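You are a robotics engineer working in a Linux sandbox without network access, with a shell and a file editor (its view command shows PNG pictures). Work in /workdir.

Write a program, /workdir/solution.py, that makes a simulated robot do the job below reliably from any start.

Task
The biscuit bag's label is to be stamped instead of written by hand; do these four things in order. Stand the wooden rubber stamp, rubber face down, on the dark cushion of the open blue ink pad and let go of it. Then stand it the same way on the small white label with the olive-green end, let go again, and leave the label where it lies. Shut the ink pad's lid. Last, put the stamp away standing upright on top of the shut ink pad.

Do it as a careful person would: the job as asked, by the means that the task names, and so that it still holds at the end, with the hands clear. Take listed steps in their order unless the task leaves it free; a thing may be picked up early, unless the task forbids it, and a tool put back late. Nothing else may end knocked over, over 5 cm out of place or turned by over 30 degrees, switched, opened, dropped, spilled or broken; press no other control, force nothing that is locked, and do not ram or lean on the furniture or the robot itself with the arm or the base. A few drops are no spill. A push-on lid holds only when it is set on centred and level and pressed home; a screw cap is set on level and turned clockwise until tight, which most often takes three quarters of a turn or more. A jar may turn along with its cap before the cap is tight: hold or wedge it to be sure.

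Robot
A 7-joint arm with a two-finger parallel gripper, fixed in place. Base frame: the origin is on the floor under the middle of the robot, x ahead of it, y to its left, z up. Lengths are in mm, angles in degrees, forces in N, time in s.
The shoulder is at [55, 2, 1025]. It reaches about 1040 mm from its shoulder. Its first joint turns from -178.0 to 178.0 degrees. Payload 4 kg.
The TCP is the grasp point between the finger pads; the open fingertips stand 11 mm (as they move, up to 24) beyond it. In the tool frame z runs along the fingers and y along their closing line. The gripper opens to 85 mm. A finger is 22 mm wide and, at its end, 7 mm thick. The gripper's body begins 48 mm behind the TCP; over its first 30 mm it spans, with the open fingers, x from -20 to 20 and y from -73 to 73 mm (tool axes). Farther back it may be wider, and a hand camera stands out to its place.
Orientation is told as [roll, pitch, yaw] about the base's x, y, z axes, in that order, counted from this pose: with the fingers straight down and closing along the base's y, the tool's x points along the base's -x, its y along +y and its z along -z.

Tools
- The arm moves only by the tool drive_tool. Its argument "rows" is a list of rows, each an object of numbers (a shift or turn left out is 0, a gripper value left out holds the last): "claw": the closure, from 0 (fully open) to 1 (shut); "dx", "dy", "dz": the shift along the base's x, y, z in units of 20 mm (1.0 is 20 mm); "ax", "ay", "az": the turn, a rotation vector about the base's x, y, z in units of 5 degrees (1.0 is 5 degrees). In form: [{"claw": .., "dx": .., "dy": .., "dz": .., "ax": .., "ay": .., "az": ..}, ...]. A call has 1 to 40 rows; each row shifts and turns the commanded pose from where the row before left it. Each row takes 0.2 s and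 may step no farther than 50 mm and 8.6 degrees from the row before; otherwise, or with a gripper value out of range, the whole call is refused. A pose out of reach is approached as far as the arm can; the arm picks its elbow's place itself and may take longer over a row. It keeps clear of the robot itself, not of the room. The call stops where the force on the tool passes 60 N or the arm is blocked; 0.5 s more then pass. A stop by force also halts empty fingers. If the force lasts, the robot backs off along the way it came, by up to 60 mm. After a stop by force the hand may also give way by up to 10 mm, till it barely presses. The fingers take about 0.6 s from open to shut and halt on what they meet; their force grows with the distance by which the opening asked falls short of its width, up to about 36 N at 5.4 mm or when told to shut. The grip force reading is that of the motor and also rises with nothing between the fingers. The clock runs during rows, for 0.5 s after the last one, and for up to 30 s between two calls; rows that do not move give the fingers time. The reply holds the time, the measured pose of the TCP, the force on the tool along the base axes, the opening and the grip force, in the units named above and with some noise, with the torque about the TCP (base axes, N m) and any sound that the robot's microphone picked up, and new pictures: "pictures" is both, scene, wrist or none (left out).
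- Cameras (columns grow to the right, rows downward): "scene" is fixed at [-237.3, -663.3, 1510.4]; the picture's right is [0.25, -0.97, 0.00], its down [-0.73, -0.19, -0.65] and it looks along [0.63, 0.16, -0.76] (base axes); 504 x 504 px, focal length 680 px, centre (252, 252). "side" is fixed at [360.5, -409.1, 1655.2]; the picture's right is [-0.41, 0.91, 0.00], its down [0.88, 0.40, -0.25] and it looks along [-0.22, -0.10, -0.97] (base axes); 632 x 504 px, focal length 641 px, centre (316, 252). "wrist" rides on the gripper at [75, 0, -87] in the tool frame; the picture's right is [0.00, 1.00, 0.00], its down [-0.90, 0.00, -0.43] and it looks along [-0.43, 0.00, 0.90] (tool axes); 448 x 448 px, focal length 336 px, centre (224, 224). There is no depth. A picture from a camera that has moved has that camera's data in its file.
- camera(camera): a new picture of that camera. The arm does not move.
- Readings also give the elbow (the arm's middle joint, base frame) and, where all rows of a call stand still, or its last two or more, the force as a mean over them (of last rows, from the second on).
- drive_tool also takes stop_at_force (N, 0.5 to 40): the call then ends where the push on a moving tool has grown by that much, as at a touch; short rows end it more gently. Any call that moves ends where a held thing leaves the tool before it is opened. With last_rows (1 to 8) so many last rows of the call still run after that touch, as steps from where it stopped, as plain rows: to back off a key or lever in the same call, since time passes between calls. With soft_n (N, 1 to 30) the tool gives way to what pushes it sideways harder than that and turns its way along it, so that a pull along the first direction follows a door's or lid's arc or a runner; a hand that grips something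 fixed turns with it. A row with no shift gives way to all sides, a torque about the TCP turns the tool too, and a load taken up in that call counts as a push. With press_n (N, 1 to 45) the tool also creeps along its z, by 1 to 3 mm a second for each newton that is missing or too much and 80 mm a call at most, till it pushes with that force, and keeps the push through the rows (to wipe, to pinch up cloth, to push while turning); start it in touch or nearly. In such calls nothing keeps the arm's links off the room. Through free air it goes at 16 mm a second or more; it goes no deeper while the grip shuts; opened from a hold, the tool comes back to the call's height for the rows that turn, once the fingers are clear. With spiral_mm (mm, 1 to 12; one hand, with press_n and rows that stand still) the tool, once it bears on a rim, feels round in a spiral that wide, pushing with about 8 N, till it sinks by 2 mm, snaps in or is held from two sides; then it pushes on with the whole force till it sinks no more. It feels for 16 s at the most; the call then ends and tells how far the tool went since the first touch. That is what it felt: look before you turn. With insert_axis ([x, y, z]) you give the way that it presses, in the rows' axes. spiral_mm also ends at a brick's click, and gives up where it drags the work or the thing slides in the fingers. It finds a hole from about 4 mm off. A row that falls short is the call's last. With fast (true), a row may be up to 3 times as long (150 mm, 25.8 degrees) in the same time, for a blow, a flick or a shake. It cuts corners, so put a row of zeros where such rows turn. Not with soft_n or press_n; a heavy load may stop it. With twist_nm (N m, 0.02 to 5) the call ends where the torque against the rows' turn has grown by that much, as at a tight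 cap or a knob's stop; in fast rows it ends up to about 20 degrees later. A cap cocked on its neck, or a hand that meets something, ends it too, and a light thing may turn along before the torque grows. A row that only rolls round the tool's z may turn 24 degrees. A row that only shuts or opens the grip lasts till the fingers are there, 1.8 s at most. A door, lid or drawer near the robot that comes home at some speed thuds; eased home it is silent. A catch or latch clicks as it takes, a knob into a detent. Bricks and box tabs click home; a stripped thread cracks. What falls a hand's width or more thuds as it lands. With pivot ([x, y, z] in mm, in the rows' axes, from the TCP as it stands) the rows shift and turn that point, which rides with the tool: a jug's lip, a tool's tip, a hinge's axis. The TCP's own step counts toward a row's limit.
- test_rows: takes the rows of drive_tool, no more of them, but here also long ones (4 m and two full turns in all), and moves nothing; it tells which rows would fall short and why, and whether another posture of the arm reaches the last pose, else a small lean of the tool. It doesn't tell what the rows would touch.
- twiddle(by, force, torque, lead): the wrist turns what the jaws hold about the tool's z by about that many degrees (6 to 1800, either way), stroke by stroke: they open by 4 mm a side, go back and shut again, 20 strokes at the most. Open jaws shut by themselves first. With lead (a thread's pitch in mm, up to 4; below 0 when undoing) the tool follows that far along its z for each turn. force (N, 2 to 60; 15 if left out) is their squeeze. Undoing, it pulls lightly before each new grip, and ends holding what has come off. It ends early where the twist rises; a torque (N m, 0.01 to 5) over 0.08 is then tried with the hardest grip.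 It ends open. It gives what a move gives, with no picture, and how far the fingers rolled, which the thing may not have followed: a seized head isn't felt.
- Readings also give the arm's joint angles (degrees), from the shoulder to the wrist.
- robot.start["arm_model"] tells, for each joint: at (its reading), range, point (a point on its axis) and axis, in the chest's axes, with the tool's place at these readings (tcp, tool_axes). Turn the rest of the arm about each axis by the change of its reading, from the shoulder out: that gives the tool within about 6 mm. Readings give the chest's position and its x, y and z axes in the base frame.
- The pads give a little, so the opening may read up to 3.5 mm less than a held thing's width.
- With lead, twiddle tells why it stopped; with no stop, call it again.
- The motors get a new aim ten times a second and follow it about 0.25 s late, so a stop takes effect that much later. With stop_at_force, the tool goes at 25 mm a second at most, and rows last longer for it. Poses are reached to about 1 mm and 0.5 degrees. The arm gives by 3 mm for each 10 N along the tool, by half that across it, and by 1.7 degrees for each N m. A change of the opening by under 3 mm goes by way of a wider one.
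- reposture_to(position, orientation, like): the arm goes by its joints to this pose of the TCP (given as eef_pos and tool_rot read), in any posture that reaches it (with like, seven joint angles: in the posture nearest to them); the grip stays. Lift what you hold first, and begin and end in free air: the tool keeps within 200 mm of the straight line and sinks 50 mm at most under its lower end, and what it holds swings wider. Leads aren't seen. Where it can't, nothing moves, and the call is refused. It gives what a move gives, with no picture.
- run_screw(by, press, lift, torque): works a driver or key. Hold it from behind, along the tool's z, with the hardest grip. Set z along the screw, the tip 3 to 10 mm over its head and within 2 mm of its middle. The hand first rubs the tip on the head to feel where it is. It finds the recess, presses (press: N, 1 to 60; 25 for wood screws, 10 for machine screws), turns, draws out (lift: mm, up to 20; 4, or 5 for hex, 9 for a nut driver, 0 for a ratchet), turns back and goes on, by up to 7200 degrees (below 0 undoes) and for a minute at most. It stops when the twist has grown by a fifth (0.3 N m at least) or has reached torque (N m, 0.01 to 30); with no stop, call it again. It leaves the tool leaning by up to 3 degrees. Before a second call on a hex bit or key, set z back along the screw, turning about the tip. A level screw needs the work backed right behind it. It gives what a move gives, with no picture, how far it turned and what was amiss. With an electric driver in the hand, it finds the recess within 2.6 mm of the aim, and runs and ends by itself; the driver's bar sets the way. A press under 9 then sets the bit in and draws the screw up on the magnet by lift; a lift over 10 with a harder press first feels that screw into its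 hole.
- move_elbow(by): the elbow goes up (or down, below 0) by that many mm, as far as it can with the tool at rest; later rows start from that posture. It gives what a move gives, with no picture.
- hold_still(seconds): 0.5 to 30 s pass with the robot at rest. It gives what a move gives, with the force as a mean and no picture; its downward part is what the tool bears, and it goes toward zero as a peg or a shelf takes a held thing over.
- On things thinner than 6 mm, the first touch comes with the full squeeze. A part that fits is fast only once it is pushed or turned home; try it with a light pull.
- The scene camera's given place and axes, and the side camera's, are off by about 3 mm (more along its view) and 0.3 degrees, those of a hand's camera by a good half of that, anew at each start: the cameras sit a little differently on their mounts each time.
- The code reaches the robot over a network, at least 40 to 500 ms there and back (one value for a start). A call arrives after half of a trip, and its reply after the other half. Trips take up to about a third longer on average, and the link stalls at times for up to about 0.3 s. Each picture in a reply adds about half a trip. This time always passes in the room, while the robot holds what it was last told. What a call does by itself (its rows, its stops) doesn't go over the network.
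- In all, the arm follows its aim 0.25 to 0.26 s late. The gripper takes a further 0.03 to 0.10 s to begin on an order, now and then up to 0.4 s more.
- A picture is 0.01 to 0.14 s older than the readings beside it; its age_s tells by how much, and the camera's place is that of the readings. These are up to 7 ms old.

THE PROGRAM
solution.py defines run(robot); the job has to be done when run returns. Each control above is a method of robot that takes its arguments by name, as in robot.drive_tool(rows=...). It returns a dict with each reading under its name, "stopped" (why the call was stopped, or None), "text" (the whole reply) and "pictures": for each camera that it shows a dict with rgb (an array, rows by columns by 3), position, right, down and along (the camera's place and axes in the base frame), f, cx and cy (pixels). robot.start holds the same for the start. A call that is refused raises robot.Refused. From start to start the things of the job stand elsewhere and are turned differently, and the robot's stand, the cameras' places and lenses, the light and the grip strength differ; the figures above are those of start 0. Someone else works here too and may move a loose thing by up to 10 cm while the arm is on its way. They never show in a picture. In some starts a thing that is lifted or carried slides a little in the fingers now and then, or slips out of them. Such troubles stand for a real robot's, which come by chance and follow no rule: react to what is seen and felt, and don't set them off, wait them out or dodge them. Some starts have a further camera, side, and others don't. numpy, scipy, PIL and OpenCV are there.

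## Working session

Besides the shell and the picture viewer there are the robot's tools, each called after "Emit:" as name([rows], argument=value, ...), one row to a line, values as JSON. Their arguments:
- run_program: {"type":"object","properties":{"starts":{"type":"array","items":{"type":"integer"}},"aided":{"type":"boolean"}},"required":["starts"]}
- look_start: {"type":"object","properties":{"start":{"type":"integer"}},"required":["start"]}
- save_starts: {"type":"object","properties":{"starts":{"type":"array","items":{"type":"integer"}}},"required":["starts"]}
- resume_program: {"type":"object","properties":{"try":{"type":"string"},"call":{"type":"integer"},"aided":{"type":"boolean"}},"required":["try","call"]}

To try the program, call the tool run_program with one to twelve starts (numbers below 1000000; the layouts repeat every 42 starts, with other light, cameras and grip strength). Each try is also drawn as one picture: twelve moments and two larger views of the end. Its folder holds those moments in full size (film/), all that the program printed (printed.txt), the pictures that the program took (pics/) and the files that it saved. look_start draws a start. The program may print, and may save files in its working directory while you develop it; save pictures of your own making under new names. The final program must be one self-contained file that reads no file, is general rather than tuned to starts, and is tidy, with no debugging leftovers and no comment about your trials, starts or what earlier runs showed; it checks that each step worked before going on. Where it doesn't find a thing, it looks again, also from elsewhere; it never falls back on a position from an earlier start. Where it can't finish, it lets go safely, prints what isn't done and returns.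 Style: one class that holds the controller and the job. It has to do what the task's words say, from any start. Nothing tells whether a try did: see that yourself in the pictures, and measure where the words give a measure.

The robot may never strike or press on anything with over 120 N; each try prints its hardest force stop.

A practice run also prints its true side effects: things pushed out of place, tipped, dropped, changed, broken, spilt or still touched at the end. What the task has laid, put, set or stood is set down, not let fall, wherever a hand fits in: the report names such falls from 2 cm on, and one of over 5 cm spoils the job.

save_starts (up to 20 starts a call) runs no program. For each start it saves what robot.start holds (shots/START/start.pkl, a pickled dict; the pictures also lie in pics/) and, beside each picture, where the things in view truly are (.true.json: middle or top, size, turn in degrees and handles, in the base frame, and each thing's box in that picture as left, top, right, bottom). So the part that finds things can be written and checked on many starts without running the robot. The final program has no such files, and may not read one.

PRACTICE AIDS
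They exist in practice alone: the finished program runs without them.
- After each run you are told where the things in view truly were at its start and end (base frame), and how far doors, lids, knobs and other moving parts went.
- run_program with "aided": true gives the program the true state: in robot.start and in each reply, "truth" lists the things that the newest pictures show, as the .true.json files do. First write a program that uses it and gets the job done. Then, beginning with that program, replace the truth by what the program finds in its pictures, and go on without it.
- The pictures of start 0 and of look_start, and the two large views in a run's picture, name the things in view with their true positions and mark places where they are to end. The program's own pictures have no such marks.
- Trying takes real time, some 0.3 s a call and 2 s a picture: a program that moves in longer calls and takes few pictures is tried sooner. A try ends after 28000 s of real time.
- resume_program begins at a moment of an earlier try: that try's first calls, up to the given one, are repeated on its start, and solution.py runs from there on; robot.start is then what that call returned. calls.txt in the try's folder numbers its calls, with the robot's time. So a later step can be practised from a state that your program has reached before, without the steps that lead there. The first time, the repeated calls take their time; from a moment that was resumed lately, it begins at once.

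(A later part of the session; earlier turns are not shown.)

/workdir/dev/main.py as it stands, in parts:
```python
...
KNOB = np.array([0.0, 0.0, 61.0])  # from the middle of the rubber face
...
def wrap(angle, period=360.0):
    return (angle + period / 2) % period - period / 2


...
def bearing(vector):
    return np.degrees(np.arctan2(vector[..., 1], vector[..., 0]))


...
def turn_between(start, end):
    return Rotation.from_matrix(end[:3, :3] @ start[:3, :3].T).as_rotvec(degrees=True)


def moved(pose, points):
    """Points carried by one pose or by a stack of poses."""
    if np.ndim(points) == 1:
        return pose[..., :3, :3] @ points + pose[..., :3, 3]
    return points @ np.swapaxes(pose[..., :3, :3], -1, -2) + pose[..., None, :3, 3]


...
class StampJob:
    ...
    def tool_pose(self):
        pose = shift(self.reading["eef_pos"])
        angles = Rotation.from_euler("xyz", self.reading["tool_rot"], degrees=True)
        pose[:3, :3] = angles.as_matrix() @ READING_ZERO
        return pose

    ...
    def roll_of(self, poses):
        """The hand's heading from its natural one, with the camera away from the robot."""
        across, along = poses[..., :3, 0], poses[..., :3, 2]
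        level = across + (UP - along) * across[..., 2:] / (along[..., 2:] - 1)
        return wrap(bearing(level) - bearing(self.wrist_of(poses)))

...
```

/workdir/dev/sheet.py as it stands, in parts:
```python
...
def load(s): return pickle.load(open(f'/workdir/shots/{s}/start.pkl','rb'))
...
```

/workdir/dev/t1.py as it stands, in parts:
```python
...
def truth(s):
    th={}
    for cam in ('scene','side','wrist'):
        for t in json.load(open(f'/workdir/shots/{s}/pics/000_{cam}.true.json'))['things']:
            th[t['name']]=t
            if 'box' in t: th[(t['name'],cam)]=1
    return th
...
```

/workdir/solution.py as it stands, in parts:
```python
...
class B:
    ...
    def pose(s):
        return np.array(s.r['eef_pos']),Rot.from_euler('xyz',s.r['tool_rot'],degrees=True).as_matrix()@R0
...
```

```bash
cd /workdir; sed -n 420,1100p dev/main.py
```

```text
            place = patch and self.on_level(view, patch.middle, self.table + 30)
            if place is None:
                continue
            area = np.count_nonzero(mask) / self.scale(view, place) ** 2
            hue = np.median(view.red[mask] / (view.yellow - view.red / 2)[mask])
            if not (500 < area < 5000 and 0.5 < hue < 1.0):  # biscuits are yellower
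                continue
            fits, level = [], self.level_under(place)
            for rest in rests:
                def pose_of(numbers):
                    return shift((*numbers[:2], level)) @ turn(z=numbers[2]) @ rest

                standing = rest is rests[0]
                guesses = [(*place[:2], yaw) for yaw in range(0, 180 if standing else 360, 20)]
                score, numbers = self.best_fit(
                    patch, lambda n: self.stamp_parts(pose_of(n), view), guesses, (99, 99, 99), 2)
                if numbers is not None:
                    fits.append((score + 0.02 * standing, pose_of(numbers)))
            score, pose = max(fits, key=lambda entry: entry[0], default=(0.0, None))
            if view.name == "wrist" and 0.5 < score < 0.88:
                loose = self.fit_loose(patch, pose, 15, 25)
                if loose[0] > score + 0.05:
                    score, pose = loose
            if score > (0.75 if view.name == "wrist" else 0.6):
                shown = self.shown(patch, self.stamp_parts(pose, view))
                found.append(SimpleNamespace(score=score, shown=shown, pose=pose))
        return found

    def fit_loose(self, patch, pose, slide, swing):
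        """Fit the stamp with its knob free to shift and its body free to turn about the knob."""
        centre = moved(pose, KNOB)

        def pose_of(numbers):
            return shift(centre + numbers[:3]) @ turn(*numbers[3:]) @ shift(-centre) @ pose

        score, numbers = self.fit(patch, lambda n: self.stamp_parts(pose_of(n), patch.view),
                                  np.zeros(6), [slide] * 3 + [swing] * 3)
        return score, pose_of(numbers)

    def see_held(self):
        """Measure in the newest hand picture how the stamp hangs in the fingers."""
        view, tool = self.views["wrist"], self.tool_pose()
        pose = tool @ self.held
        centre = moved(pose, KNOB)
        near = grown(self.silhouette(view, self.stamp_parts(pose, view)), 6)
        masks = [mask for mask in self.patches(view, view.wood, 150) if (mask & near).any()]
        patch = self.stamp_patch(view, np.any(masks, 0)) if masks else None
        if patch is None:
            return False
        score, best = self.fit_loose(patch, pose, 8, 20)
        for axis, angle in itertools.product((tool[:3, 1], pose[:3, 2]), (-25, 25, -55, 55)):
            if score < 0.85:
                guess = shift(centre) @ turn(*(axis * angle)) @ shift(-centre) @ pose
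                other = self.fit_loose(patch, guess, 8, 20)
                if other[0] > score + 0.02:
                    score, best = other
        if score > 0.7:
            self.held = np.linalg.inv(tool) @ best
        return score > 0.7

    def spot_label(self, view):
        """Each label that the view may show, matched as a pattern of yellowness on the table."""
        spots = grid(np.arange(-31, 32, 1.5), np.arange(-17, 18, 1.5), [0])
        cover = view.robot | grown(view.dark | (view.blue > 0) | (view.wood > -0.1), 2)
        if self.held is not None:
            parts = self.stamp_parts(self.tool_pose() @ self.held, view)
            cover |= grown(self.silhouette(view, parts), 5)
        clear = (~cover).astype(np.float32)
        middle = self.on_level(view, view.centre, self.table)
        size = self.scale(view, middle) if middle is not None else 1.0

        def smooth(width):
            return (cv2.GaussianBlur(view.yellow * clear, (0, 0), width)
                    / (cv2.GaussianBlur(clear, (0, 0), width) + 0.05))

        response = (smooth(2.5 * size) - smooth(16 * size)) * clear
        peaks = np.argwhere((response == ndimage.maximum_filter(response, int(24 * size) + 1))
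                            & (response > 0.035))
        places = [self.on_level(view, peak[::-1], self.table)
                  for peak in sorted(peaks, key=lambda peak: -response[tuple(peak)])]
        found = []
        for place in [place for place in places if place is not None][:10]:
            blur = max(0.8, 0.9 / self.scale(view, place))

            def band(along, low, high):
                return (np.tanh((along - low) / blur) - np.tanh((along - high) / blur)) / 2

            pattern = band(spots[:, 1], -LABEL[1], LABEL[1]) * (
                0.09 * band(spots[:, 0], -LABEL[0], LABEL[0])
                + 0.14 * band(spots[:, 0], -LABEL[0], OLIVE_END))

            def pose_of(numbers):
                return shift((*numbers[:2], self.table)) @ turn(z=numbers[2])

            def match(numbers):
                at = self.project(view, moved(pose_of(numbers), spots))[:, ::-1].T
                weight = ndimage.map_coordinates(clear, at, order=1) + 1e-6
                seen = ndimage.map_coordinates(view.yellow, at, order=1)
                shown = np.average(weight, weights=pattern > 0.04)
                (own, both), (_, other) = np.cov(pattern, seen, aweights=weight) + 1e-9
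                gain = both / own
                return (both / np.sqrt(own * other) - max(0.7 - shown, 0)
                        - max(0.6 - gain, 0) - max(gain - 1.6, 0))

            from_olive = np.array([(LABEL[0] - OLIVE_END) / 2, 0, 0])
            guess = max((np.append((place + moved(turn(z=yaw), from_olive))[:2], yaw)
                         for yaw in range(0, 360, 15)), key=match)
            if match(guess) > 0.35:
                best = minimize(lambda numbers: -match(numbers), guess, method="Nelder-Mead",
                                options={"initial_simplex": guess + 3 * np.eye(4, 3),
                                         "xatol": 0.1, "fatol": 1e-3})
                if -best.fun > 0.85:
                    found.append(SimpleNamespace(score=-best.fun, shown=1.0, pose=pose_of(best.x)))
        return found

    def spot(self, thing, cameras):
        """What the newest pictures of these cameras may show of a thing, the likeliest first."""
        spotter = {"pad": self.spot_pad, "stamp": self.spot_stamp, "label": self.spot_label}[thing]
        found = [sighting for name in cameras if name in self.views
                 for sighting in spotter(self.views[name])]
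        return sorted(found, key=lambda sighting: max(0.7 - sighting.shown, 0) - sighting.score)

    def see(self, thing, shown=0.35):
        """Take a thing's pose from the newest hand picture, if that shows it well."""
        for sighting in self.spot(thing, ["wrist"]):
            near = np.linalg.norm(sighting.pose[:3, 3] - self.views["wrist"].origin) < 480
            if near and sighting.shown >= shown and sighting.score > 0.8:
                setattr(self, thing, sighting.pose)
                if thing == "pad":
                    self.lid = sighting.lid
                    self.table, self.table_measured = sighting.pose[2, 3], True
                return True
        return False

    def fixed_pictures(self):
        names = [name for name in self.views if name != "wrist"]
        for name in names:
            self.take_in(self.robot.camera(camera=name))
        return names

    def search_points(self, thing):
        """Places to look at, in rings round where the thing or the work was last seen."""
        known = [pose for pose in (getattr(self, thing), self.stamp, self.pad) if pose is not None]
        scene = self.views["scene"]
        middle = known[0][:3, 3] if known else self.on_level(scene, scene.centre, self.table)
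        middle = np.append((self.command[:3, 3] if middle is None else middle)[:2], self.table)
        points = [middle] + [moved(shift(middle) @ turn(z=angle), np.array([radius, 0.0, 0.0]))
                             for radius, step in ((150, 90), (360, 45))
                             for angle in range(0, 360, step)]
        return [p for p in points if 330 < np.linalg.norm((p - self.shoulder)[:2]) < 950]

    def find(self, thing, fresh=False):
        """Find a thing in any picture, else search for it, and measure it from close by."""
        points, visited = self.search_points(thing), []
        if fresh:
            self.fixed_pictures()
        for _ in range(len(points) + 6):
            leads = [sighting.pose for sighting in self.spot(thing, list(self.views))
                     if all(np.linalg.norm(sighting.pose[:2, 3] - p[:2]) > 40 for p in visited)]
            if leads:
                visited.append(leads[0][:3, 3])
                if not self.table_measured:
                    self.table = np.clip(leads[0][2, 3], self.table - 60, self.table + 60)
                self.look_at(leads[0][:3, 3], 330 if self.map is None else 280)
            elif points:
                self.look_at(points.pop(0), 400)
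            else:
                break
            if self.see(thing, shown=0.85):
                return
            self.fixed_pictures()
        raise RuntimeError(f"the {thing} was not found")

    def look_at(self, point, distance, slant=(0.0, 0.0)):
        """Point the hand camera at a place, from as nearly the given slant as is easy."""
        poses = self.attitudes[:, [side == 0 for _, side in LEANS]].reshape(-1, 4, 4).copy()
        aim = moved(self.eye, distance * unit(np.array([0.0, -0.1, 1.0])))
        poses[:, :3, 3] = point - poses[:, :3, :3] @ aim
        sights = unit(point - moved(poses, self.eye[:3, 3]))
        body = self.hand_points(FULL_OPENING)
        floor = self.table + (MAP_HEIGHT + 35 if self.table_measured else 200)
        if self.map is None:
            poses[:, :3, 3] -= sights * (np.maximum(floor - poses[:, 2, 3], 0)
                                         / -sights[:, 2])[:, None]
        cost = (self.strain(poses) + self.crowding(poses, body, 40) + self.effort(poses)
                + (np.linalg.norm(sights[:, :2] - slant, axis=1) / 0.25) ** 2)
        if np.isfinite(cost.min()) and self.travel(poses[cost.argmin()], FULL_OPENING):
            return
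        self.take_in(self.robot.camera(camera="wrist"))

    # -------------------------------------------------------------- free space

    def open_map(self):
        places = np.array([pose[:3, 3] for pose in (self.pad, self.stamp, self.label)])
        low = np.append(places.min(0)[:2] - 330, self.table + 2 * CELL)
        high = np.append(places.max(0)[:2] + 330, self.table + MAP_HEIGHT)
        shape = np.ceil((high - low) / CELL).astype(int)
        self.map = SimpleNamespace(low=low, shape=shape, distance=None, free=np.zeros(shape, bool),
                                   suspect=np.zeros(shape, bool), viewed=np.zeros(shape, bool))

    def clutter_masks(self, view):
        """The pixels that show dark, red or thin blue clutter, and those that show none."""
        middle = self.on_level(view, view.centre, self.table + 40)
        size = self.scale(view, middle) if middle is not None else 0.7
        slack = 3 if view.name == "wrist" else 5  # for the error in the camera's given place
        blue = cv2.morphologyEx((view.blue > 0).astype(np.uint8), cv2.MORPH_CLOSE, disc(2 * size))
        pad = cv2.morphologyEx(blue, cv2.MORPH_OPEN, disc(13 * size))
        known = grown(pad, 9 * size) | grown((view.wood > 0) & (view.red < 0.45), 6 * size)
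        odd = ((view.dark | (view.blue > 0) | (view.red > 0.45)) & ~known & ~view.robot)
        odd = cv2.morphologyEx(odd.astype(np.uint8), cv2.MORPH_CLOSE, disc(5 * size))
        for contour in cv2.findContours(odd, cv2.RETR_EXTERNAL, cv2.CHAIN_APPROX_SIMPLE)[0]:
            if max(cv2.boundingRect(contour)[2:]) < 220 * size:
                cv2.fillConvexPoly(odd, cv2.convexHull(contour), 1)
        odd = grown(odd, slack)
        return odd & ~view.robot, ~odd & ~known & ~view.robot

    def update_map(self):
        """Carve out what the new pictures see through. What is left and stands on the table
        is clutter; so is all that no camera has had in view."""
        room = self.map
        for view in self.uncarved:
            cells = np.argwhere(~room.free)
            column, row = np.round(self.project(view, room.low + CELL * cells)).astype(int).T
            inside = (row >= 0) & (row < view.shape[0]) & (column >= 0) & (column < view.shape[1])
            at, cells = (row[inside], column[inside]), tuple(cells[inside].T)
            odd, plain = self.clutter_masks(view)
            room.free[cells] = plain[at]
            room.suspect[cells] |= odd[at]
            room.viewed[cells] |= ~view.robot[at]
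        self.uncarved = []
        solid = ~room.free & (room.suspect | ~room.viewed)
        solid[..., 0] = ndimage.binary_opening(solid[..., 0], np.ones((2, 2)))
        for layer in range(1, room.shape[2]):
            below = solid[..., layer - 1]
            solid[..., layer] &= ndimage.binary_dilation(below) if layer % 2 else below
        room.distance = (CELL * ndimage.distance_transform_edt(~solid)).astype(np.float32)

    def clearance(self, points, skip=()):
        """How far points are from the table, the clutter, the ink pad and the resting stamp."""
        height = points[..., 2] - self.table
        if self.map is None:
            return height - MAP_HEIGHT
        if self.uncarved:
            self.update_map()
        cells = np.clip(np.round((points - self.map.low) / CELL), 0, self.map.shape - 1)
        gap = self.map.distance[tuple(np.moveaxis(cells.astype(np.int32), -1, 0))]
        gap = np.hypot(gap, np.maximum(height - MAP_HEIGHT, 0))
        if "table" not in skip:
            gap = np.minimum(gap, height)
        boxes = [] if "pad" in skip else self.pad_boxes(self.pad, self.lid)
        if "stamp" not in skip and self.stamp is not None:
            length, width, top = BLOCK
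            boxes += [(self.stamp, grid((-length, length), (-width, width), (0, top))),
                      (self.stamp, grid((-16, 16), (-16, 16), (top, KNOB[2] + KNOB_RADIUS)))]
        for pose, box in boxes:
            corners = moved(pose, box)
            near = ((points > corners.min(0) - 45) & (points < corners.max(0) + 45)).all(-1)
            local = moved(np.linalg.inv(pose), points[near])
            outside = np.maximum(np.maximum(box.min(0) - local, local - box.max(0)), 0)
            gap[near] = np.minimum(gap[near], np.linalg.norm(outside, axis=-1))
        return gap

    def crowding(self, poses, body, margin, skip=()):
        """A cost for coming within the margin of anything; infinite at a touch."""
        gap = self.clearance(moved(poses, body), skip).min(-1)
        return np.where(gap < 2, np.inf, 8 * (np.maximum(margin - gap, 0) / margin) ** 2)

    # ----------------------------------------------------------------- the arm

    def tool_pose(self):
        pose = shift(self.reading["eef_pos"])
        angles = Rotation.from_euler("xyz", self.reading["tool_rot"], degrees=True)
< truncated lines 273-389 >
...])]
        if opening is not None:
            rows[0]["claw"] = 1 - opening / FULL_OPENING
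        stopped = None
        while rows and not stopped:
            batch, rows = rows[:40], rows[40:]
            shown = {"pictures": "wrist"} if picture and not rows else {}
            reply = self.robot.drive_tool(rows=batch, **options, **shown)
            self.take_in(reply)
            stopped = reply["stopped"]
        astray = np.linalg.norm(self.tool_pose()[:3, 3] - chain[-1][:3, 3]) > 4
        self.command = self.tool_pose() if stopped or astray else chain[-1]
        if picture and (stopped or rows):
            self.take_in(self.robot.camera(camera="wrist"))
        return stopped

    def grip(self, opening):
        self.drive([self.command] * 2, opening)

    def arrived(self, goal):
        return (np.linalg.norm(self.tool_pose()[:3, 3] - goal[:3, 3]) < 5
                and np.linalg.norm(turn_between(self.tool_pose(), goal)) < 4)

    def travel(self, goal, opening=None):
        """Go to the goal through free space and take a hand picture there."""
        carrying = self.held is not None
        body = self.hand_points(self.reading["width"])
        if carrying:
            body = np.vstack([body, moved(self.held, self.stamp_points(12))])
        elif opening is not None and abs(opening - self.reading["width"]) > 10:
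            body = np.vstack([body, self.hand_points(opening)])
        for _ in range(2):
            poses = self.route(goal, body, carrying)
            if poses is None:
                return False
            self.drive(poses, opening, picture=True)
            if carrying and not self.holding():
                return False
            if self.arrived(goal):
                return True
        return False

    def holding(self):
        if self.held is not None and abs(self.reading["width"] - GRIPPED) > 9:
            print("The stamp has left the fingers.")
            self.stamp, self.held = self.tool_pose() @ self.held, None
            self.stamp[2, 3] = self.table
        return self.held is not None

    def back_off(self, picture=True):
        """Draw the open hand back along its fingers."""
        self.drive(self.straight(self.command @ shift(-STAND_OFF * UP), 12), picture=picture)

    # ------------------------------------------------------- moving the stamp

    def seat(self, target):
        """The pose of the stamp standing squarely on the cushion, the label or the lid."""
        if target == "label":
            return self.label
        top = CUSHION[2] if target == "cushion" else HINGE[2] + LID_THICKNESS
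        return self.pad @ shift(top * UP)

    @staticmethod
    def skew_cost(target, skew):
        """A cost for the stamp standing turned from square."""
        skew = np.abs(wrap(skew, 180))
        return np.minimum(skew / 7, 4 + skew / 20) if target == "label" else (skew / 32) ** 2

    def stands_on(self, target):
        offset = moved(np.linalg.inv(self.seat(target)), self.stamp[:3, 3])
        allowed = (7, 7, 8) if target == "label" else (17, 13, 8)
        return self.stamp[2, 2] > 0.985 and (np.abs(offset) < allowed).all()

    @staticmethod
    def grasp_poses(attitudes, knob, depth):
        """Tool poses with the middle of the knob this far beyond the grasp point."""
        poses = np.array(attitudes)
        poses[..., :3, 3] = knob - depth * poses[..., :3, 2]
        return poses

    def grasp_cost(self, poses):
        """How hard it is to come and go at these poses with the fingers open."""
        body = self.hand_points(OPENING)
        lean = np.linalg.norm(poses[..., :2, 2], axis=-1)
        return (np.maximum(self.strain(poses), self.strain(shift(2 * HOVER * UP) @ poses))
                + self.crowding(poses, body, 30, ("stamp", "table"))
                + self.crowding(poses @ shift(-STAND_OFF * UP), body, 30, ("stamp",)) / 2
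                + np.where(moved(poses, body)[..., 2].min(-1) < self.table + 2, np.inf, 0)
                + lean ** 2 + 6 * poses[..., 2, 1] ** 2)

    def plan_transfer(self, target):
        """The grasp on the standing stamp and its skew on the target. On the cushion the skew
        is chosen so that the next move, to the label, is an easy one too."""
        def survey(seat):
            poses = self.grasp_poses(self.attitudes, moved(seat, KNOB), 1)
            return SimpleNamespace(poses=poses, cost=self.grasp_cost(poses),
                                   roll=self.roll_of(poses), yaw=bearing(seat[:3, 0]))

        def links(source, sink, change):
            """The cost of each grasp when the stamp is turned by so much on its way."""
            later = (np.arange(len(HEADINGS)) + round(change / HEADING_STEP)) % len(HEADINGS)
            return source.cost + sink.cost[later] + ((sink.roll[later] - source.roll) / 130) ** 2

        source, sink = survey(self.stamp), survey(self.seat(target))
        source.cost += self.effort(source.poses)
        onward = np.zeros(len(HEADINGS))
        if target == "cushion":
            label = survey(self.label)
            onward = [min(self.skew_cost("label", last)
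                          + links(sink, label, label.yaw + last - sink.yaw - skew).min()
                          for last in HEADINGS) for skew in HEADINGS]
        cost = np.array([links(source, sink, sink.yaw + skew - source.yaw)
                         + self.skew_cost(target, skew) + min(later, 30)
                         for skew, later in zip(HEADINGS, onward)])
        if not np.isfinite(cost.min()):
            return None
        skew, heading, lean = np.unravel_index(cost.argmin(), cost.shape)
        return SimpleNamespace(attitude=source.poses[heading, lean], depth=1, skew=HEADINGS[skew])

    def plan_raising(self):
        """A slanting grasp on the fallen stamp, after which the hand can hold it upright."""
        axis = bearing(self.stamp[:3, 2])
        attitudes = [turn(z=axis + heading + aside) @ turn(y=-pitch) @ DOWNWARD
                     for heading in (0, 180) for aside in (-20, -10, 0, 10, 20)
                     for pitch in range(-60, 61, 10)]
        seat = self.free_spot()
        seats = np.array([seat @ turn(z=yaw) for yaw in range(0, 360, 30)])
        plans = []
        for depth in (8, 13):
            poses = self.grasp_poses(attitudes, moved(self.stamp, KNOB), depth)
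            square = 20 * (poses[:, :3, 1] @ self.stamp[:3, 2]) ** 2 + depth / 10
            for pose, cost in zip(poses, self.grasp_cost(poses) + square):
                if np.isfinite(cost):
                    cost += self.grasp_cost(seats @ np.linalg.inv(self.stamp) @ pose).min()
                    plans.append((cost, SimpleNamespace(attitude=pose, depth=depth, skew=0)))
        cost, plan = min(plans, key=lambda entry: entry[0], default=(np.inf, None))
        return plan if np.isfinite(cost) else None

    def free_spot(self):
        """A pose on the bare table near the stamp, toward the other things, away from all."""
        here = (self.stamp if self.held is None else self.command)[:3, 3]
        inland = (self.pad[:3, 3] + self.label[:3, 3]) / 2
        spots = np.array([shift((here[0] + x, here[1] + y, self.table))
                          for x, y in grid(*[range(-160, 161, 20)] * 2)])
        places = spots[:, :3, 3]
        toward = (places - here)[:, :2] @ unit((inland - here)[:2])
        cost = (self.crowding(spots, np.vstack([ring(45, 12), ring(70, 90)]), 40, ("stamp", "table"))
                + np.linalg.norm((places - here)[:, :2], axis=1) / 100 + np.maximum(-toward, 0) / 30
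                + 50 * (np.linalg.norm(places - self.label[:3, 3], axis=1) < 75)
                + np.maximum(np.linalg.norm((places - self.shoulder)[:, :2], axis=1) - 680, 0) / 50)
        return spots[cost.argmin()]

    def pick(self, plan):
        """Take the stamp by its knob and lift it. Gives up if the stamp is not where it was."""
        def grasp():
            return self.grasp_poses(plan.attitude, moved(self.stamp, KNOB), plan.depth)

        def still_there():
            before = self.stamp
            return (self.see("stamp") and np.linalg.norm(moved(self.stamp - before, KNOB)) < 15
                    and self.stamp[:3, 2] @ before[:3, 2] > 0.9)

        if not (self.travel(grasp() @ shift(-STAND_OFF * UP), OPENING) and still_there()):
            return False
        stopped = self.drive(self.straight(grasp(), 6), picture=True, stop_at_force=6)
        if stopped or not still_there():
            self.back_off()
            return False
        if np.linalg.norm((grasp() - self.command)[:3, 3]) > 1.5:
            self.drive(self.straight(grasp(), 4), stop_at_force=6)
        self.grip(GRIPPED + 7)
        self.grip(0)
        if abs(self.reading["width"] - GRIPPED) > 4:
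            self.grip(OPENING)
            self.back_off()
            return False
        lift = HOVER if self.stamp[2, 2] > 0.9 else 4 * HOVER
        self.held, self.stamp = np.linalg.inv(self.tool_pose()) @ self.stamp, None
        self.drive(self.straight(shift(lift * UP) @ self.command, 5), picture=True)
        if self.holding():
            self.see_held()
        return self.holding()

    def setting_pose(self, seat, target, skew):
        """The tool pose that stands the held stamp on the seat, as near the skew as is easy."""
        skews = skew + HEADINGS
        poses = np.array([seat @ turn(z=angle) for angle in skews]) @ np.linalg.inv(self.held)
        cost = self.grasp_cost(poses) + self.effort(poses)
        if target:
            cost += self.skew_cost(target, skews) + np.abs(wrap(skews - skew)) / 8
        return poses[cost.argmin()] if np.isfinite(cost.min()) else None

    def peeking_pose(self, goal, seat):
        """A pose near the goal from which the hand camera sees the seat past the held stamp."""
        offsets = grid(range(-75, 76, 15), range(-75, 76, 15), (30, 50))
        poses = np.array([shift(offset) @ goal for offset in offsets])
        eye = SimpleNamespace(**vars(self.views["wrist"]))
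        eye.origin, eye.axes = self.eye[:3, 3], self.eye[:3, :3].T
        hidden = grown(self.silhouette(eye, self.stamp_parts(self.held, eye)), 12) | eye.robot
        spots = moved(seat, grid(np.linspace(-28, 28, 8), (-13, 0, 13), [0]))
        pixels = self.project(eye, moved(np.linalg.inv(poses), spots))
        blind = ndimage.map_coordinates(hidden.astype(np.uint8), pixels.T[::-1], order=0, cval=1)
        body = np.vstack([self.hand_points(GRIPPED), moved(self.held, self.stamp_points(12))])
        cost = (12 * blind.mean(0) + self.strain(poses) + self.crowding(poses, body, 25)
                + np.linalg.norm(offsets, axis=1) / 50
                + np.linalg.norm((poses - self.command)[:, :3, 3], axis=1) / 100)
        return poses[cost.argmin()]

    def place(self, target, skew):
        """Carry the stamp over, looking at it and at the target on the way, and set it down."""
        thing = "label" if target == "label" else "pad"
        peeked = False
        for _ in range(ATTEMPTS):
            seat = self.seat(target)
            goal = self.setting_pose(seat, target, skew)
            if goal is None:
                return False
            hover = shift(HOVER * UP) @ goal
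            foot = np.linalg.inv(seat) @ self.tool_pose() @ self.held
            if peeked and np.hypot(*foot[:2, 3]) < 6 and foot[2, 3] < HOVER + 8 and foot[2, 2] > 0.98:
                return self.set_down(goal)
            if not self.travel(hover if peeked else self.peeking_pose(goal, seat)):
                return False
            self.see_held()
            if self.see(thing):
                peeked = np.linalg.norm((self.seat(target) - seat)[:3, 3]) < 15
            elif not peeked or thing == "pad":
                sightings = self.spot(thing, self.fixed_pictures())
                if not sightings or np.linalg.norm((sightings[0].pose - seat)[:2, 3]) < 15:
                    return False
                setattr(self, thing, sightings[0].pose)
                peeked = False
        return False

    def set_down(self, goal):
        """Lower the stamp until it bears, let go and draw back."""
        self.drive(self.straight(shift(9 * UP) @ goal, 4))
        stopped = self.holding() and self.drive(self.straight(shift(-12 * UP) @ goal, 2),
                                                stop_at_force=4)
        if not self.holding():
            return False
        if not stopped or abs(self.tool_pose()[2, 3] - goal[2, 3]) > 10:
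            self.drive(self.straight(shift(HOVER * UP) @ goal, 5))
            return False
        self.stamp, self.held = self.tool_pose() @ self.held, None
        self.grip(OPENING)
        self.back_off()
        return True

    def put_down(self, seats):
        """Stand the held stamp on the first of these seats that works."""
        for seat in seats:
            goal = self.setting_pose(seat, None, 0) if self.holding() else None
            for _ in range(2):
                if goal is not None and self.travel(shift(HOVER * UP) @ goal):
                    self.see_held()
                    goal = self.setting_pose(seat, None, 0)
                    if goal is not None and self.arrived(shift(HOVER * UP) @ goal):
                        break
                else:
                    goal = None
            if goal is not None and self.set_down(goal):
                return

    def transfer(self, target):
        """One attempt to stand the stamp on the target. Tells whether it is seen standing there."""
        standing = self.stamp[2, 2] > 0.9
        plan = self.plan_transfer(target) if standing else self.plan_raising()
        if plan is None:
            for place in (self.stamp, self.seat(target)):
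                self.look_round(place[:3, 3])
            plan = self.plan_transfer(target) if standing else self.plan_raising()
        if plan is None:
            raise RuntimeError(f"there is no clear way to bring the stamp to the {target}")
        origin = self.stamp
        placed = self.pick(plan) and standing and self.place(target, plan.skew)
        if self.holding():
            self.put_down(([origin] if standing else []) + [self.free_spot()])
        if self.holding():
            raise RuntimeError("there is no place to set the stamp down")
        if self.reading["width"] < OPENING - 10:
            self.back_off()
        if not (placed and self.see("stamp")):
            self.find("stamp", fresh=True)
        if placed and self.stands_on(target):
            if target == "label":  # the stamp covers it, so a label in sight has been missed
                return not self.see("label") or self.stands_on(target)
            self.see("pad")
            return self.stands_on(target)
        thing = "label" if target == "label" else "pad"
        if thing == "pad" or np.linalg.norm((self.stamp - self.label)[:2, 3]) > 60:
            self.find(thing, fresh=True)
        return False
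```

```bash
cd /workdir; sed -n 686,812p dev/main.py
```

```text
    # ----------------------------------------------------------------- the arm

    def tool_pose(self):
        pose = shift(self.reading["eef_pos"])
        angles = Rotation.from_euler("xyz", self.reading["tool_rot"], degrees=True)
        pose[:3, :3] = angles.as_matrix() @ READING_ZERO
        return pose

    def wrist_of(self, poses):
        return moved(poses, -self.hand_length * UP) - self.shoulder

    def roll_of(self, poses):
        """The hand's heading from its natural one, with the camera away from the robot."""
        across, along = poses[..., :3, 0], poses[..., :3, 2]
        level = across + (UP - along) * across[..., 2:] / (along[..., 2:] - 1)
        return wrap(bearing(level) - bearing(self.wrist_of(poses)))

    def present_roll(self):
        last_joint = self.reading["joint angles"][6]
        return last_joint + wrap(self.roll_of(self.command) - last_joint)

    def strain(self, poses):
        """A cost for nearing the arm's limits, with the elbow up; infinite beyond them."""
        wrist = self.wrist_of(poses)
        span = np.linalg.norm(wrist, axis=-1)
        way = unit(wrist)
        cosine = np.clip((self.forearm ** 2 + span ** 2 - self.upper_arm ** 2)
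                         / (2 * self.forearm * span), -1, 1)[..., None]
        forearm = way * cosine - unit(UP - way * way[..., 2:]) * np.sqrt(1 - cosine ** 2)
        along = poses[..., :3, 2]
        bend = np.degrees(np.arccos(np.clip((forearm * along).sum(-1), -1, 1)))
        hinge = unit(np.cross(along, forearm))
        twist = np.degrees(np.arccos(np.clip((hinge * poses[..., :3, 1]).sum(-1), -1, 1)))
        twist = np.maximum(twist, np.abs(self.roll_of(poses)))
        slack = self.upper_arm + self.forearm - span
        cost = sum(np.maximum(excess, 0) ** 2 for excess in (
            (55 - slack) / 30, (bend - 90) / 15, (28 - bend) / 12, (twist - 110) / 35))
        return np.where((slack < 12) | (span < 300) | (bend > 112) | (twist > 162), np.inf, cost)

    def effort(self, poses):
        """A small cost for rolling the hand far from where it is."""
        return np.abs(self.roll_of(poses) - self.present_roll()) / 250

    def sweep(self, start, goal, start_roll):
        """A function that gives the poses at fractions of the way, and the angle turned.
        The hand rolls the way that keeps its last joint off its stops."""
        bearings = [bearing(self.wrist_of(pose)) for pose in (start, goal)]
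        headings = np.array([bearings[0] + start_roll, bearings[0] + self.roll_of(goal)
                             + wrap(bearings[1] - bearings[0])])
        leans = np.array([turn_between(DOWNWARD, turn(z=-heading) @ pose)
                          for heading, pose in zip(headings, (start, goal))])

        def poses_at(fractions):
            return np.array([
                shift(mix @ [start[:3, 3], goal[:3, 3]]) @ turn(z=mix @ headings)
                @ turn(*(mix @ leans)) @ DOWNWARD for mix in np.c_[1 - fractions, fractions]])

        return poses_at, abs(headings[1] - headings[0]) + np.linalg.norm(leans[1] - leans[0])

    def straight(self, goal, step):
        poses_at, angle = self.sweep(self.command, goal, self.present_roll())
        length = np.linalg.norm(goal[:3, 3] - self.command[:3, 3])
        count = int(np.ceil(max(length / step, angle / 5, 1)))
        return poses_at(np.arange(1, count + 1) / count)

    def route(self, goal, body, carrying):
        """Poses that lead to the goal round or over all that is in the way, or None."""
        poses_at, angle = self.sweep(self.command, goal, self.present_roll())
        way = goal[:3, 3] - self.command[:3, 3]
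        count = int(np.ceil(max(np.linalg.norm(way) / 20, angle / 10, 1)))
        line = poses_at(np.arange(count + 1) / count)
        heading = bearing(way if np.hypot(*way[:2]) > 10 else self.wrist_of(goal))
        sideways, lifts = np.arange(-140, 141, 20), np.arange(0, 211, 14)
        offsets = moved(turn(z=heading), grid([0], sideways, lifts))
        gap, strain = np.zeros((2, count + 1, len(offsets)))
        for i, pose in enumerate(line):
            points = moved(pose, body)
            points = points[points[:, 2] < max(self.table + MAP_HEIGHT, points[:, 2].min()) + 40]
            gap[i] = self.clearance(points + offsets[:, None]).min(1)
            strain[i] = self.strain(np.array([shift(offset) @ pose for offset in offsets]))
        first = len(sideways) // 2 * len(lifts)
        last = first + count * len(offsets)
        least = min(8, gap.flat[first], gap.flat[last]) - 2
        margin = 30 if carrying else 40
        cost = (1 + 30 * (np.maximum(margin - gap, 0) / margin) ** 2 + np.minimum(strain, 30)
                + 1000 * (gap < least) + (offsets[:, 2] / 30 if carrying else 0)).ravel()
        places = (line[:, None, :3, 3] + offsets).reshape(-1, 3)
        nodes = np.arange(len(cost)).reshape(count + 1, len(sideways), len(lifts))
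        around = np.pad(nodes, 1, constant_values=-1)
        pairs = np.hstack([[nodes.ravel(), np.roll(around, move, (0, 1, 2))[1:-1, 1:-1, 1:-1].ravel()]
                           for move in itertools.product((-1, 0), (-1, 0, 1), (-1, 0, 1))])
        a, b = pairs[:, (pairs[1] >= 0) & (pairs[0] != pairs[1])]
        lengths = np.hypot(np.linalg.norm(places[a] - places[b], axis=1),
                           (b // len(offsets) - a // len(offsets)) * 2 * angle / count) + 1
        graph = sparse.csr_matrix((lengths * (cost[a] + cost[b]), (a, b)), (len(cost),) * 2)
        before = dijkstra(graph, indices=first, return_predecessors=True)[1]
        path = [last]
        while path[-1] != first:
            path.append(before[path[-1]])
        path = np.array(path[::-1])
        if gap.flat[path].min() < least:
            return None
        marks = np.c_[path // len(offsets) / count, offsets[path % len(offsets)]]
        marks[1:-1] = (marks[:-2] + 2 * marks[1:-1] + marks[2:]) / 4
        steps = np.diff(marks, axis=0)
        pace, spin = (14, 5) if carrying else (28, 7)
        rows = np.r_[0, np.cumsum(np.maximum(
            np.linalg.norm(steps[:, :1] * way + steps[:, 1:], axis=1) / pace,
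            steps[:, 0] * angle / spin) + 1e-6)]
        speeds = np.r_[0.3, 0.65, np.ones(max(int(np.ceil(rows[-1])) - 1, 0)), 0.65, 0.3]
        ticks = np.cumsum(speeds) / speeds.sum() * rows[-1]
        marks = np.array([np.interp(ticks, rows, column) for column in marks.T]).T
        poses = poses_at(marks[:, 0])
        poses[:, :3, 3] += marks[:, 1:]
        return poses

    def drive(self, poses, opening=None, picture=False, **options):
        """Run through the poses and come to rest. Gives the reason if the arm was stopped."""
        chain = [self.command, *poses, poses[-1]]
        rows = [dict(zip(("dx", "dy", "dz", "ax", "ay", "az"),
                         map(float, np.r_[(b - a)[:3, 3] / 20, turn_between(a, b) / 5])))
                for a, b in zip(chain, chain[1:])]
        if opening is not None:
            rows[0]["claw"] = 1 - opening / FULL_OPENING
        stopped = None
        while rows and not stopped:
```

```bash
cd /workdir; sed -n 1100,1220p dev/main.py; cat dev/t1.py; cat dev/mont.py
```

```text
        return False

    # ------------------------------------------------------------------ the lid

    def lid_arcs(self, attitudes, angles):
        """For each attitude, the poses at which the shut fingers bear on the lid's outside."""
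        tip, reach = np.array([0.0, 0.0, 24.0]), 54.0
        fingers = np.vstack([filled(box, 4) for box in self.hand_boxes(0)[:8]]) - tip
        poses = np.repeat(attitudes[:, None], len(angles), 1)
        hooks = np.zeros(poses.shape[:2])
        for i, angle in enumerate(angles):
            lid = self.pad_boxes(self.pad, angle)[2][0]
            local = fingers @ np.swapaxes(lid[:3, :3].T @ attitudes[:, :3, :3], 1, 2)
            over = (np.abs(local[..., 0]) < PAD[0] + 3) & (local[..., 1] > reach - LID_LENGTH - 1)
            hooks[:, i] = -np.where(over, local[..., 2], 0).min(1)
            places = np.c_[np.zeros(len(poses)), np.full(len(poses), -reach),
                           LID_THICKNESS + hooks[:, i]]
            poses[:, i, :3, 3] = moved(lid, places) - attitudes[:, :3, :3] @ tip
        return poses, hooks

    def push_lid(self):
        """One attempt to lead the lid round its hinge with the fingertips and press it home."""
        def arcs(attitudes):
            angles = np.linspace(self.lid + 12, 0, int(self.lid / 5) + 4)
            poses, hooks = self.lid_arcs(attitudes, angles)
            away = -self.pad_boxes(self.pad, angles[0])[2][0][:3, 1] * 40 if self.lid > 60 else 40 * UP
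            return np.concatenate([shift(away) @ poses[:, :1], poses], 1), hooks

        attitudes = self.attitudes[:, [side == 0 for _, side in LEANS]].reshape(-1, 4, 4)
        poses, hooks = arcs(attitudes)
        cost = (self.strain(poses).max(1) + self.effort(poses[:, 0]) + (hooks.max(1) / 14) ** 2
                + self.crowding(poses[:, ::3], self.hand_points(0), 30, ("pad", "table")).max(1)
                + 2 * np.linalg.norm(attitudes[:, :2, 2], axis=1) ** 2)
        if not np.isfinite(cost.min()):
            self.look_round(self.pad[:3, 3])
            return
        before = self.pad
        if not self.travel(poses[cost.argmin(), 0], 0):
            return
        if self.see("pad", shown=0.25) and np.abs(self.pad - before)[:3].max() > 10:
            return
        arc = arcs(attitudes[cost.argmin(), None])[0][0]
        path = [*self.straight(arc[1], 6), *arc[2:],
                *(shift(-depth * UP) @ arc[-1] for depth in np.arange(1.5, 9, 1.5))]
        stopped = self.drive(path, stop_at_force=8)
        if stopped and np.linalg.norm((self.tool_pose() - arc[-1])[:3, 3]) < 8:
            self.lid = 0.0
        self.drive(self.straight(shift(15 * UP) @ self.command, 8))
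        self.back_off(picture=False)

    # ------------------------------------------------------------------ the job

    def look_round(self, point):
        """Look at a place from several sides, to tell free space from clutter's shadows."""
        outward = unit(point - self.shoulder)[:2]
        for slant in (0.4 * outward, 0.4 * outward[::-1] * [1, -1], 0.4 * outward[::-1] * [-1, 1]):
            self.look_at(point, 340, slant)

    def take_stock(self):
        for thing in ("pad", "label", "stamp"):
            self.find(thing)
        self.open_map()
        if self.clearance(moved(self.label, ring(75, 75))).min() < 15:
            self.look_round(self.label[:3, 3])

    def ink_stamp(self):
        if not any(self.transfer("cushion") for _ in range(ATTEMPTS)):
            raise RuntimeError("the stamp would not stand on the cushion")

    def stamp_label(self):
        for _ in range(ATTEMPTS):
            if self.transfer("label"):
                return
            if not self.stands_on("cushion"):  # it has stood elsewhere and lost ink
                self.ink_stamp()
        raise RuntimeError("the stamp would not stand on the label")

    def shut_lid(self):
        self.find("pad", fresh=True)
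        for _ in range(ATTEMPTS):
            self.push_lid()
            self.find("pad", fresh=True)
            if self.lid < 6:
                self.lid = 0.0
                return
        raise RuntimeError("the lid would not shut")

    def put_away(self):
        if not any(self.transfer("lid") for _ in range(ATTEMPTS)):
            raise RuntimeError("the stamp would not stand on the lid")

    def withdraw(self):
        """Lower and let go of what is still held, and take the hand well clear."""
        if self.holding():
            self.drive(self.straight(shift(-(MAP_HEIGHT + 50) * UP) @ self.command, 4),
                       stop_at_force=4)
            self.held = None
            self.grip(OPENING)
            self.back_off(picture=False)
        self.drive(self.straight(self.command @ shift(-STAND_OFF * UP), 15))

    def run(self):
        steps = [(self.take_stock, "find the ink pad, the label and the stamp"),
                 (self.ink_stamp, "stand the stamp on the cushion"),
                 (self.stamp_label, "stand the stamp on the label"),
                 (self.shut_lid, "shut the lid"),
                 (self.put_away, "stand the stamp on the shut ink pad")]
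        try:
            while steps:
                steps[0][0]()
                print(f"Done: {steps.pop(0)[1]}.")
        except (RuntimeError, self.robot.Refused) as trouble:
            print(f"Stopped: {trouble}. Not done: {'; '.join(name for _, name in steps)}.")
        self.withdraw()


def run(robot):
    StampJob(robot).run()
import sys,json,pickle,time,types
import numpy as np
exec(open('/workdir/dev/main.py').read())
def truth(s):
    th={}
    for cam in ('scene','side','wrist'):
        for t in json.load(open(f'/workdir/shots/{s}/pics/000_{cam}.true.json'))['things']:
            th[t['name']]=t
            if 'box' in t: th[(t['name'],cam)]=1
    return th
for s in range(int(sys.argv[1]),int(sys.argv[2])):
    d=pickle.load(open(f'/workdir/shots/{s}/start.pkl','rb')); th=truth(s)
    t0=time.time(); j=StampJob(types.SimpleNamespace(start=d))
    def fmt(thing,name,cam,per=360):
        t=th[name]; o=''; fs=j.spot(thing,[cam])
        for f in fs:
            e=f.pose[:3,3]-[*t['centre'][:2],750]; a=wrap(bearing(f.pose[:3,0])-t['yaw'],per)
            if np.linalg.norm(e)>30 or abs(a)>12: o+=f" {cam}:{thing}[{f.score:.2f} s{f.shown:.1f} {np.linalg.norm(e[:2]):.0f} z{e[2]:.0f} {a:.0f}°]"
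        if not fs and (name,cam) in th and cam!='wrist': o+=f' {cam}:{thing} MISS'
        return o
    o=''.join(fmt('pad','ink pad',c) for c in j.views)
    j.table=750.; j.table_measured=True
    o+=''.join(fmt('stamp','rubber stamp',c,180)+fmt('label','sticky label',c) for c in j.views)
    if o: print(s,o,f'{time.time()-t0:.0f}s',flush=True)
import sys,glob,cv2,numpy as np
from PIL import Image
out=sys.argv[1]; n=int(sys.argv[2]); sz=int(sys.argv[3]); ims=[]
for f in sys.argv[4:]:
    im=np.array(Image.open(f).convert('RGB')); im=cv2.resize(im,(sz,sz),interpolation=cv2.INTER_AREA)
    im=(255*(im/255.)**0.75).astype(np.uint8)
    cv2.putText(im,f.split('/')[-1][:-4],(5,18),0,0.5,(255,255,0),1); ims.append(im)
while len(ims)%n: ims.append(ims[0]*0)
Image.fromarray(np.vstack([np.hstack(ims[i:i+n]) for i in range(0,len(ims),n)])).save(out)
```

View /workdir/start0/pics/000_scene.png

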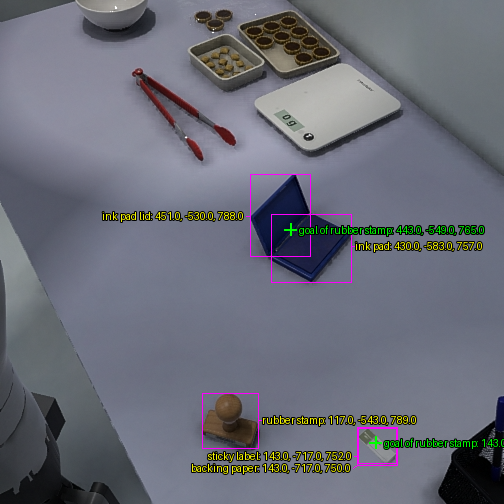

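```bash
cd /workdir; cat > dev/harness.py <<'EOF'


# ---------------- dev harness
import time as _time, pickle as _pickle, traceback as _tb, functools as _ft
class Logged(StampJob):
    def __init__(self, robot):
        self.logf = open("log.txt", "w"); self.truth = {}; self.depth = 0; self.npic = 0; self.t0 = _time.process_time()
        super().__init__(robot)
    def log(self, *a):
        print(f"{self.reading.get('clock',0):6.1f} p{self.npic:<3d}" + " " * self.depth, *a, file=self.logf, flush=True)
    def take_in(self, reply):
        for t in reply.get("truth") or []:
            self.truth[t["name"]] = t
        if reply.get("pictures"): self.npic += 1
        super().take_in(reply)
    def err(self, thing, pose):
        name = {"pad": "ink pad", "stamp": "rubber stamp", "label": "sticky label"}[thing]
        s = f"{np.round(pose[:3,3],1)} yaw {bearing(pose[:3,0]):.1f} tilt {np.degrees(np.arccos(min(pose[2,2],1))):.1f}"
        t = self.truth.get(name)
        if t and "centre" in t:
            c = moved(pose, np.array([0, 0, {"pad": 7, "stamp": 39, "label": 2}[thing]], float))
            s += f" ERR {np.round(c - t['centre'],1)} {wrap(bearing(pose[:3,0]) - t['yaw'], 180):.1f}"
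        return s
    def see(self, thing, shown=0.35):
        ok = super().see(thing, shown)
        self.log("see", thing, ok, self.err(thing, getattr(self, thing)) if ok else "", f"lid {self.lid:.0f}" if ok and thing == "pad" else "")
        return ok
    def spot(self, thing, cameras):
        r = super().spot(thing, cameras)
        self.log("  spot", thing, cameras, [(round(float(f.score), 2), round(float(f.shown), 2), np.round(f.pose[:3, 3]).astype(int).tolist()) for f in r[:4]])
        return r
    def see_held(self):
        ok = super().see_held()
        k = moved(self.held, KNOB)
        self.log("held", ok, self.err("stamp", self.tool_pose() @ self.held), "knob", np.round(k, 1))
        return ok
    def fit_loose(self, *a):
        r = super().fit_loose(*a); self.log(f"  loose {r[0]:.2f}"); return r
    def drive(self, poses, opening=None, picture=False, **options):
        r = super().drive(poses, opening, picture, **options)
        g = poses[-1]; t = self.tool_pose()
        self.log(f"drive n={len(poses)} op={opening} {options or ''} -> {np.round(t[:3,3],1)} z{np.round(t[:3,2],2)} roll {self.roll_of(t):.0f} off {np.linalg.norm((t-g)[:3,3]):.1f}/{np.linalg.norm(turn_between(t,g)):.1f} w={self.reading['width']} F={self.reading['wrist_force']} j={np.round(self.reading['joint angles']).astype(int).tolist()}", "STOP " + str(r) if r else "")
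        return r
    def route(self, *a):
        r = super().route(*a)
        if r is None: self.log("NO ROUTE to", np.round(a[0][:3, 3]))
        return r
    def run(self):
        try:
            super().run()
        except Exception:
            _tb.print_exc(file=self.logf); print(_tb.format_exc()[-900:])
        self.log("cpu", round(_time.process_time() - self.t0))
        if self.map is not None:
            np.savez_compressed("map.npz", solid=self.map.distance == 0, low=self.map.low, pad=self.pad, label=self.label)
def _wrapm(name):
    def m(self, *a, **k):
        self.log(">" + name, *[x for x in a if isinstance(x, (str, int, float, np.integer))]); self.depth += 1
        t = _time.process_time()
        try:
            r = getattr(super(Logged, self), name)(*a, **k)
        finally:
            self.depth -= 1
        d = {k: (v if np.ndim(v) == 0 else np.round(v[:3, 2], 2)) for k, v in vars(r).items()} if isinstance(r, SimpleNamespace) else r if not isinstance(r, np.ndarray) else ""
        if r is not None or name.startswith("plan"): self.log("<" + name, d, f"{_time.process_time() - t:.1f}s")
        return r
    setattr(Logged, name, m)
for _n in "find look_round plan_transfer plan_raising pick place set_down put_down transfer push_lid withdraw".split():
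    if hasattr(StampJob, _n): _wrapm(_n)
def run(robot):
    Logged(robot).run()
EOF
cat > dev/build.sh <<'EOF'
#!/bin/bash
cd /workdir; if [ "$1" = final ]; then cp dev/main.py solution.py; else cat dev/main.py dev/harness.py > solution.py; fi; python -m py_compile solution.py && echo built
EOF
chmod +x dev/build.sh; dev/build.sh; python - <<'EOF'
import pickle
d=pickle.load(open('/workdir/shots/4/start.pkl','rb')); print([k for k in d])
import json
print(json.load(open('/workdir/shots/4/pics/000_scene.true.json')))
EOF
```

```text
built
['stopped', 'text', 'clock', 'eef_pos', 'tool_rot', 'wrist_force', 'moment', 'width', 'grasp_force', 'joint angles', 'elbow', 'chest position', 'chest axes', 'pictures', 'arm_model']
{'time_s': 0.0, 'things': [{'name': 'rubber stamp', 'centre': [62.0, -466.0, 789.0], 'size': [62.0, 32.0, 78.0], 'yaw': -65.0, 'tilt': 0, 'foot_top_z': [750.0, 828.0], 'handles': [[62.0, -466.0, 811.0]], 'box': [208, 292, 235, 350]}, {'name': 'ink pad', 'centre': [238.0, -432.0, 757.0], 'size': [110.0, 70.0, 14.0], 'yaw': -52.0, 'tilt': 0, 'foot_top_z': [750.0, 764.0], 'box': [319, 326, 395, 412]}, {'name': 'sticky label', 'centre': [15.0, -644.0, 752.0], 'size': [45.0, 17.0, 3.0], 'yaw': 21.0, 'tilt': 0, 'foot_top_z': [750.0, 754.0], 'box': [91, 415, 131, 433]}, {'name': 'ink pad lid', 'centre': [283.0, -396.0, 788.0], 'moves': 'turns', 'axis': [-0.61, 0.79, 0.0], 'pivot': [267.0, -409.0, 758.0], 'now': 115.1, 'shut_open': [0.0, 180.0], 'box': [374, 295, 436, 402]}, {'name': 'tongs', 'centre': [584.0, -265.0, 765.0], 'size': [269.0, 45.0, 30.0], 'yaw': -129.0, 'tilt': 0, 'foot_top_z': [750.0, 780.0], 'handles': [[593.0, -231.0, 765.0]]}, {'name': 'pillow biscuit', 'centre': [695.0, -312.0, 759.0], 'size': [16.0, 13.0, 10.0], 'yaw': -20.0, 'tilt': 0, 'foot_top_z':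 [754.0, 764.0]}, {'name': 'pillow biscuit', 'centre': [711.0, -330.0, 759.0], 'size': [16.0, 13.0, 10.0], 'yaw': -52.0, 'tilt': 0, 'foot_top_z': [754.0, 764.0]}, {'name': 'pillow biscuit', 'centre': [713.0, -295.0, 759.0], 'size': [16.0, 13.0, 10.0], 'yaw': -72.0, 'tilt': 0, 'foot_top_z': [754.0, 764.0]}, {'name': 'kitchen scale', 'centre': [654.0, -513.0, 759.0], 'size': [170.0, 220.0, 18.0], 'yaw': -131.0, 'tilt': 0, 'foot_top_z': [750.0, 768.0]}, {'name': 'pillow biscuit', 'centre': [729.0, -309.0, 759.0], 'size': [16.0, 13.0, 10.0], 'yaw': -10.0, 'tilt': 0, 'foot_top_z': [754.0, 764.0]}, {'name': 'pillow biscuit', 'centre': [729.0, -272.0, 759.0], 'size': [16.0, 13.0, 10.0], 'yaw': -46.0, 'tilt': 0, 'foot_top_z': [754.0, 764.0]}, {'name': 'pillow biscuit', 'centre': [735.0, -348.0, 759.0], 'size': [16.0, 13.0, 10.0], 'yaw': -85.0, 'tilt': 0, 'foot_top_z': [754.0, 764.0]}, {'name': 'pillow biscuit dish', 'centre': [739.0, -300.0, 764.0], 'size': [130.0, 100.0, 28.0], 'yaw': -130.0, 'tilt': 0, 'foot_top_z': [750.0, 778.0]}, {'name': 'pillow biscuit', 'centre': [746.0, -292.0, 759.0], 'size': [16.0, 13.0, 10.0], 'yaw': -13.0, 'tilt': 0, 'foot_top_z': [754.0, 764.0]}, {'name': 'pillow biscuit', 'centre': [748.0, -326.0, 759.0], 'size': [16.0, 13.0, 10.0], 'yaw': 30.0, 'tilt': 0, 'foot_top_z': [754.0, 764.0]}, {'name': 'pillow biscuit', 'centre': [745.0, -256.0, 759.0], 'size': [16.0, 13.0, 10.0], 'yaw': -15.0, 'tilt': 0, 'foot_top_z': [754.0, 764.0]}]}
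```

Emit:
run_program(starts=[4], aided=true)

```text
start 4: the program ran to its end; ended at 453 s after 126 calls; force stops 0; side effects: none; picture: runs/007_start4/film.png
truly, at the start (base frame, mm): rubber stamp middle [62.0, -466.0, 789.0], turned -65.0 degrees; ink pad middle [238.0, -432.0, 757.0], turned -52.0 degrees; sticky label middle [15.0, -644.0, 752.0], turned 21.0 degrees; ink pad lid middle [283.0, -396.0, 788.0], turned to 115.1 degrees (shut 0.0, open 180.0); tongs middle [584.0, -265.0, 765.0], turned -129.0 degrees; pillow biscuit middle [695.0, -312.0, 759.0], turned -20.0 degrees; pillow biscuit middle [711.0, -330.0, 759.0], turned -52.0 degrees; pillow biscuit middle [713.0, -295.0, 759.0], turned -72.0 degrees; kitchen scale middle [654.0, -513.0, 759.0], turned -131.0 degrees; pillow biscuit middle [729.0, -309.0, 759.0], turned -10.0 degrees; pillow biscuit middle [729.0, -272.0, 759.0], turned -46.0 degrees; pillow biscuit middle [735.0, -348.0, 759.0], turned -85.0 degrees; pillow biscuit dish middle [739.0, -300.0, 764.0], turned -130.0 degrees; pillow biscuit middle [746.0, -292.0, 759.0], turned -13.0 degrees; pillow biscuit middle [748.0, -326.0, 759.0], turned 30.0 degrees; pillow biscuit middle [745.0, -256.0, 759.0], turned -15.0 degrees
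truly, at the end (base frame, mm): rubber stamp middle [12.0, -646.0, 791.0], turned -158.0 degrees; ink pad middle [223.0, -449.0, 757.0], turned -49.0 degrees; ink pad lid middle [277.0, -402.0, 771.0], turned to 149.6 degrees (shut 0.0, open 180.0); blue marker pen middle [103.0, -741.0, 822.0], turned -102.0 degrees; mesh pen holder middle [64.0, -742.0, 796.0], turned -131.0 degrees
truly, parts that move: ink pad lid turns from 0 (shut) to 180 (open) degrees: 115.1 at the start, 115.1 to 149.6 on the way, 149.6 at the end; kitchen scale tare button slides from 0 (shut) to 2 (open) mm: -0 at the start, -0 to -0 on the way, -0 at the end
Done: find the ink pad, the label and the stamp.
The stamp has left the fingers.
Done: stand the stamp on the cushion.
Done: stand the stamp on the label.
Stopped: the lid would not shut. Not done: shut the lid; stand the stamp on the shut ink pad.
```

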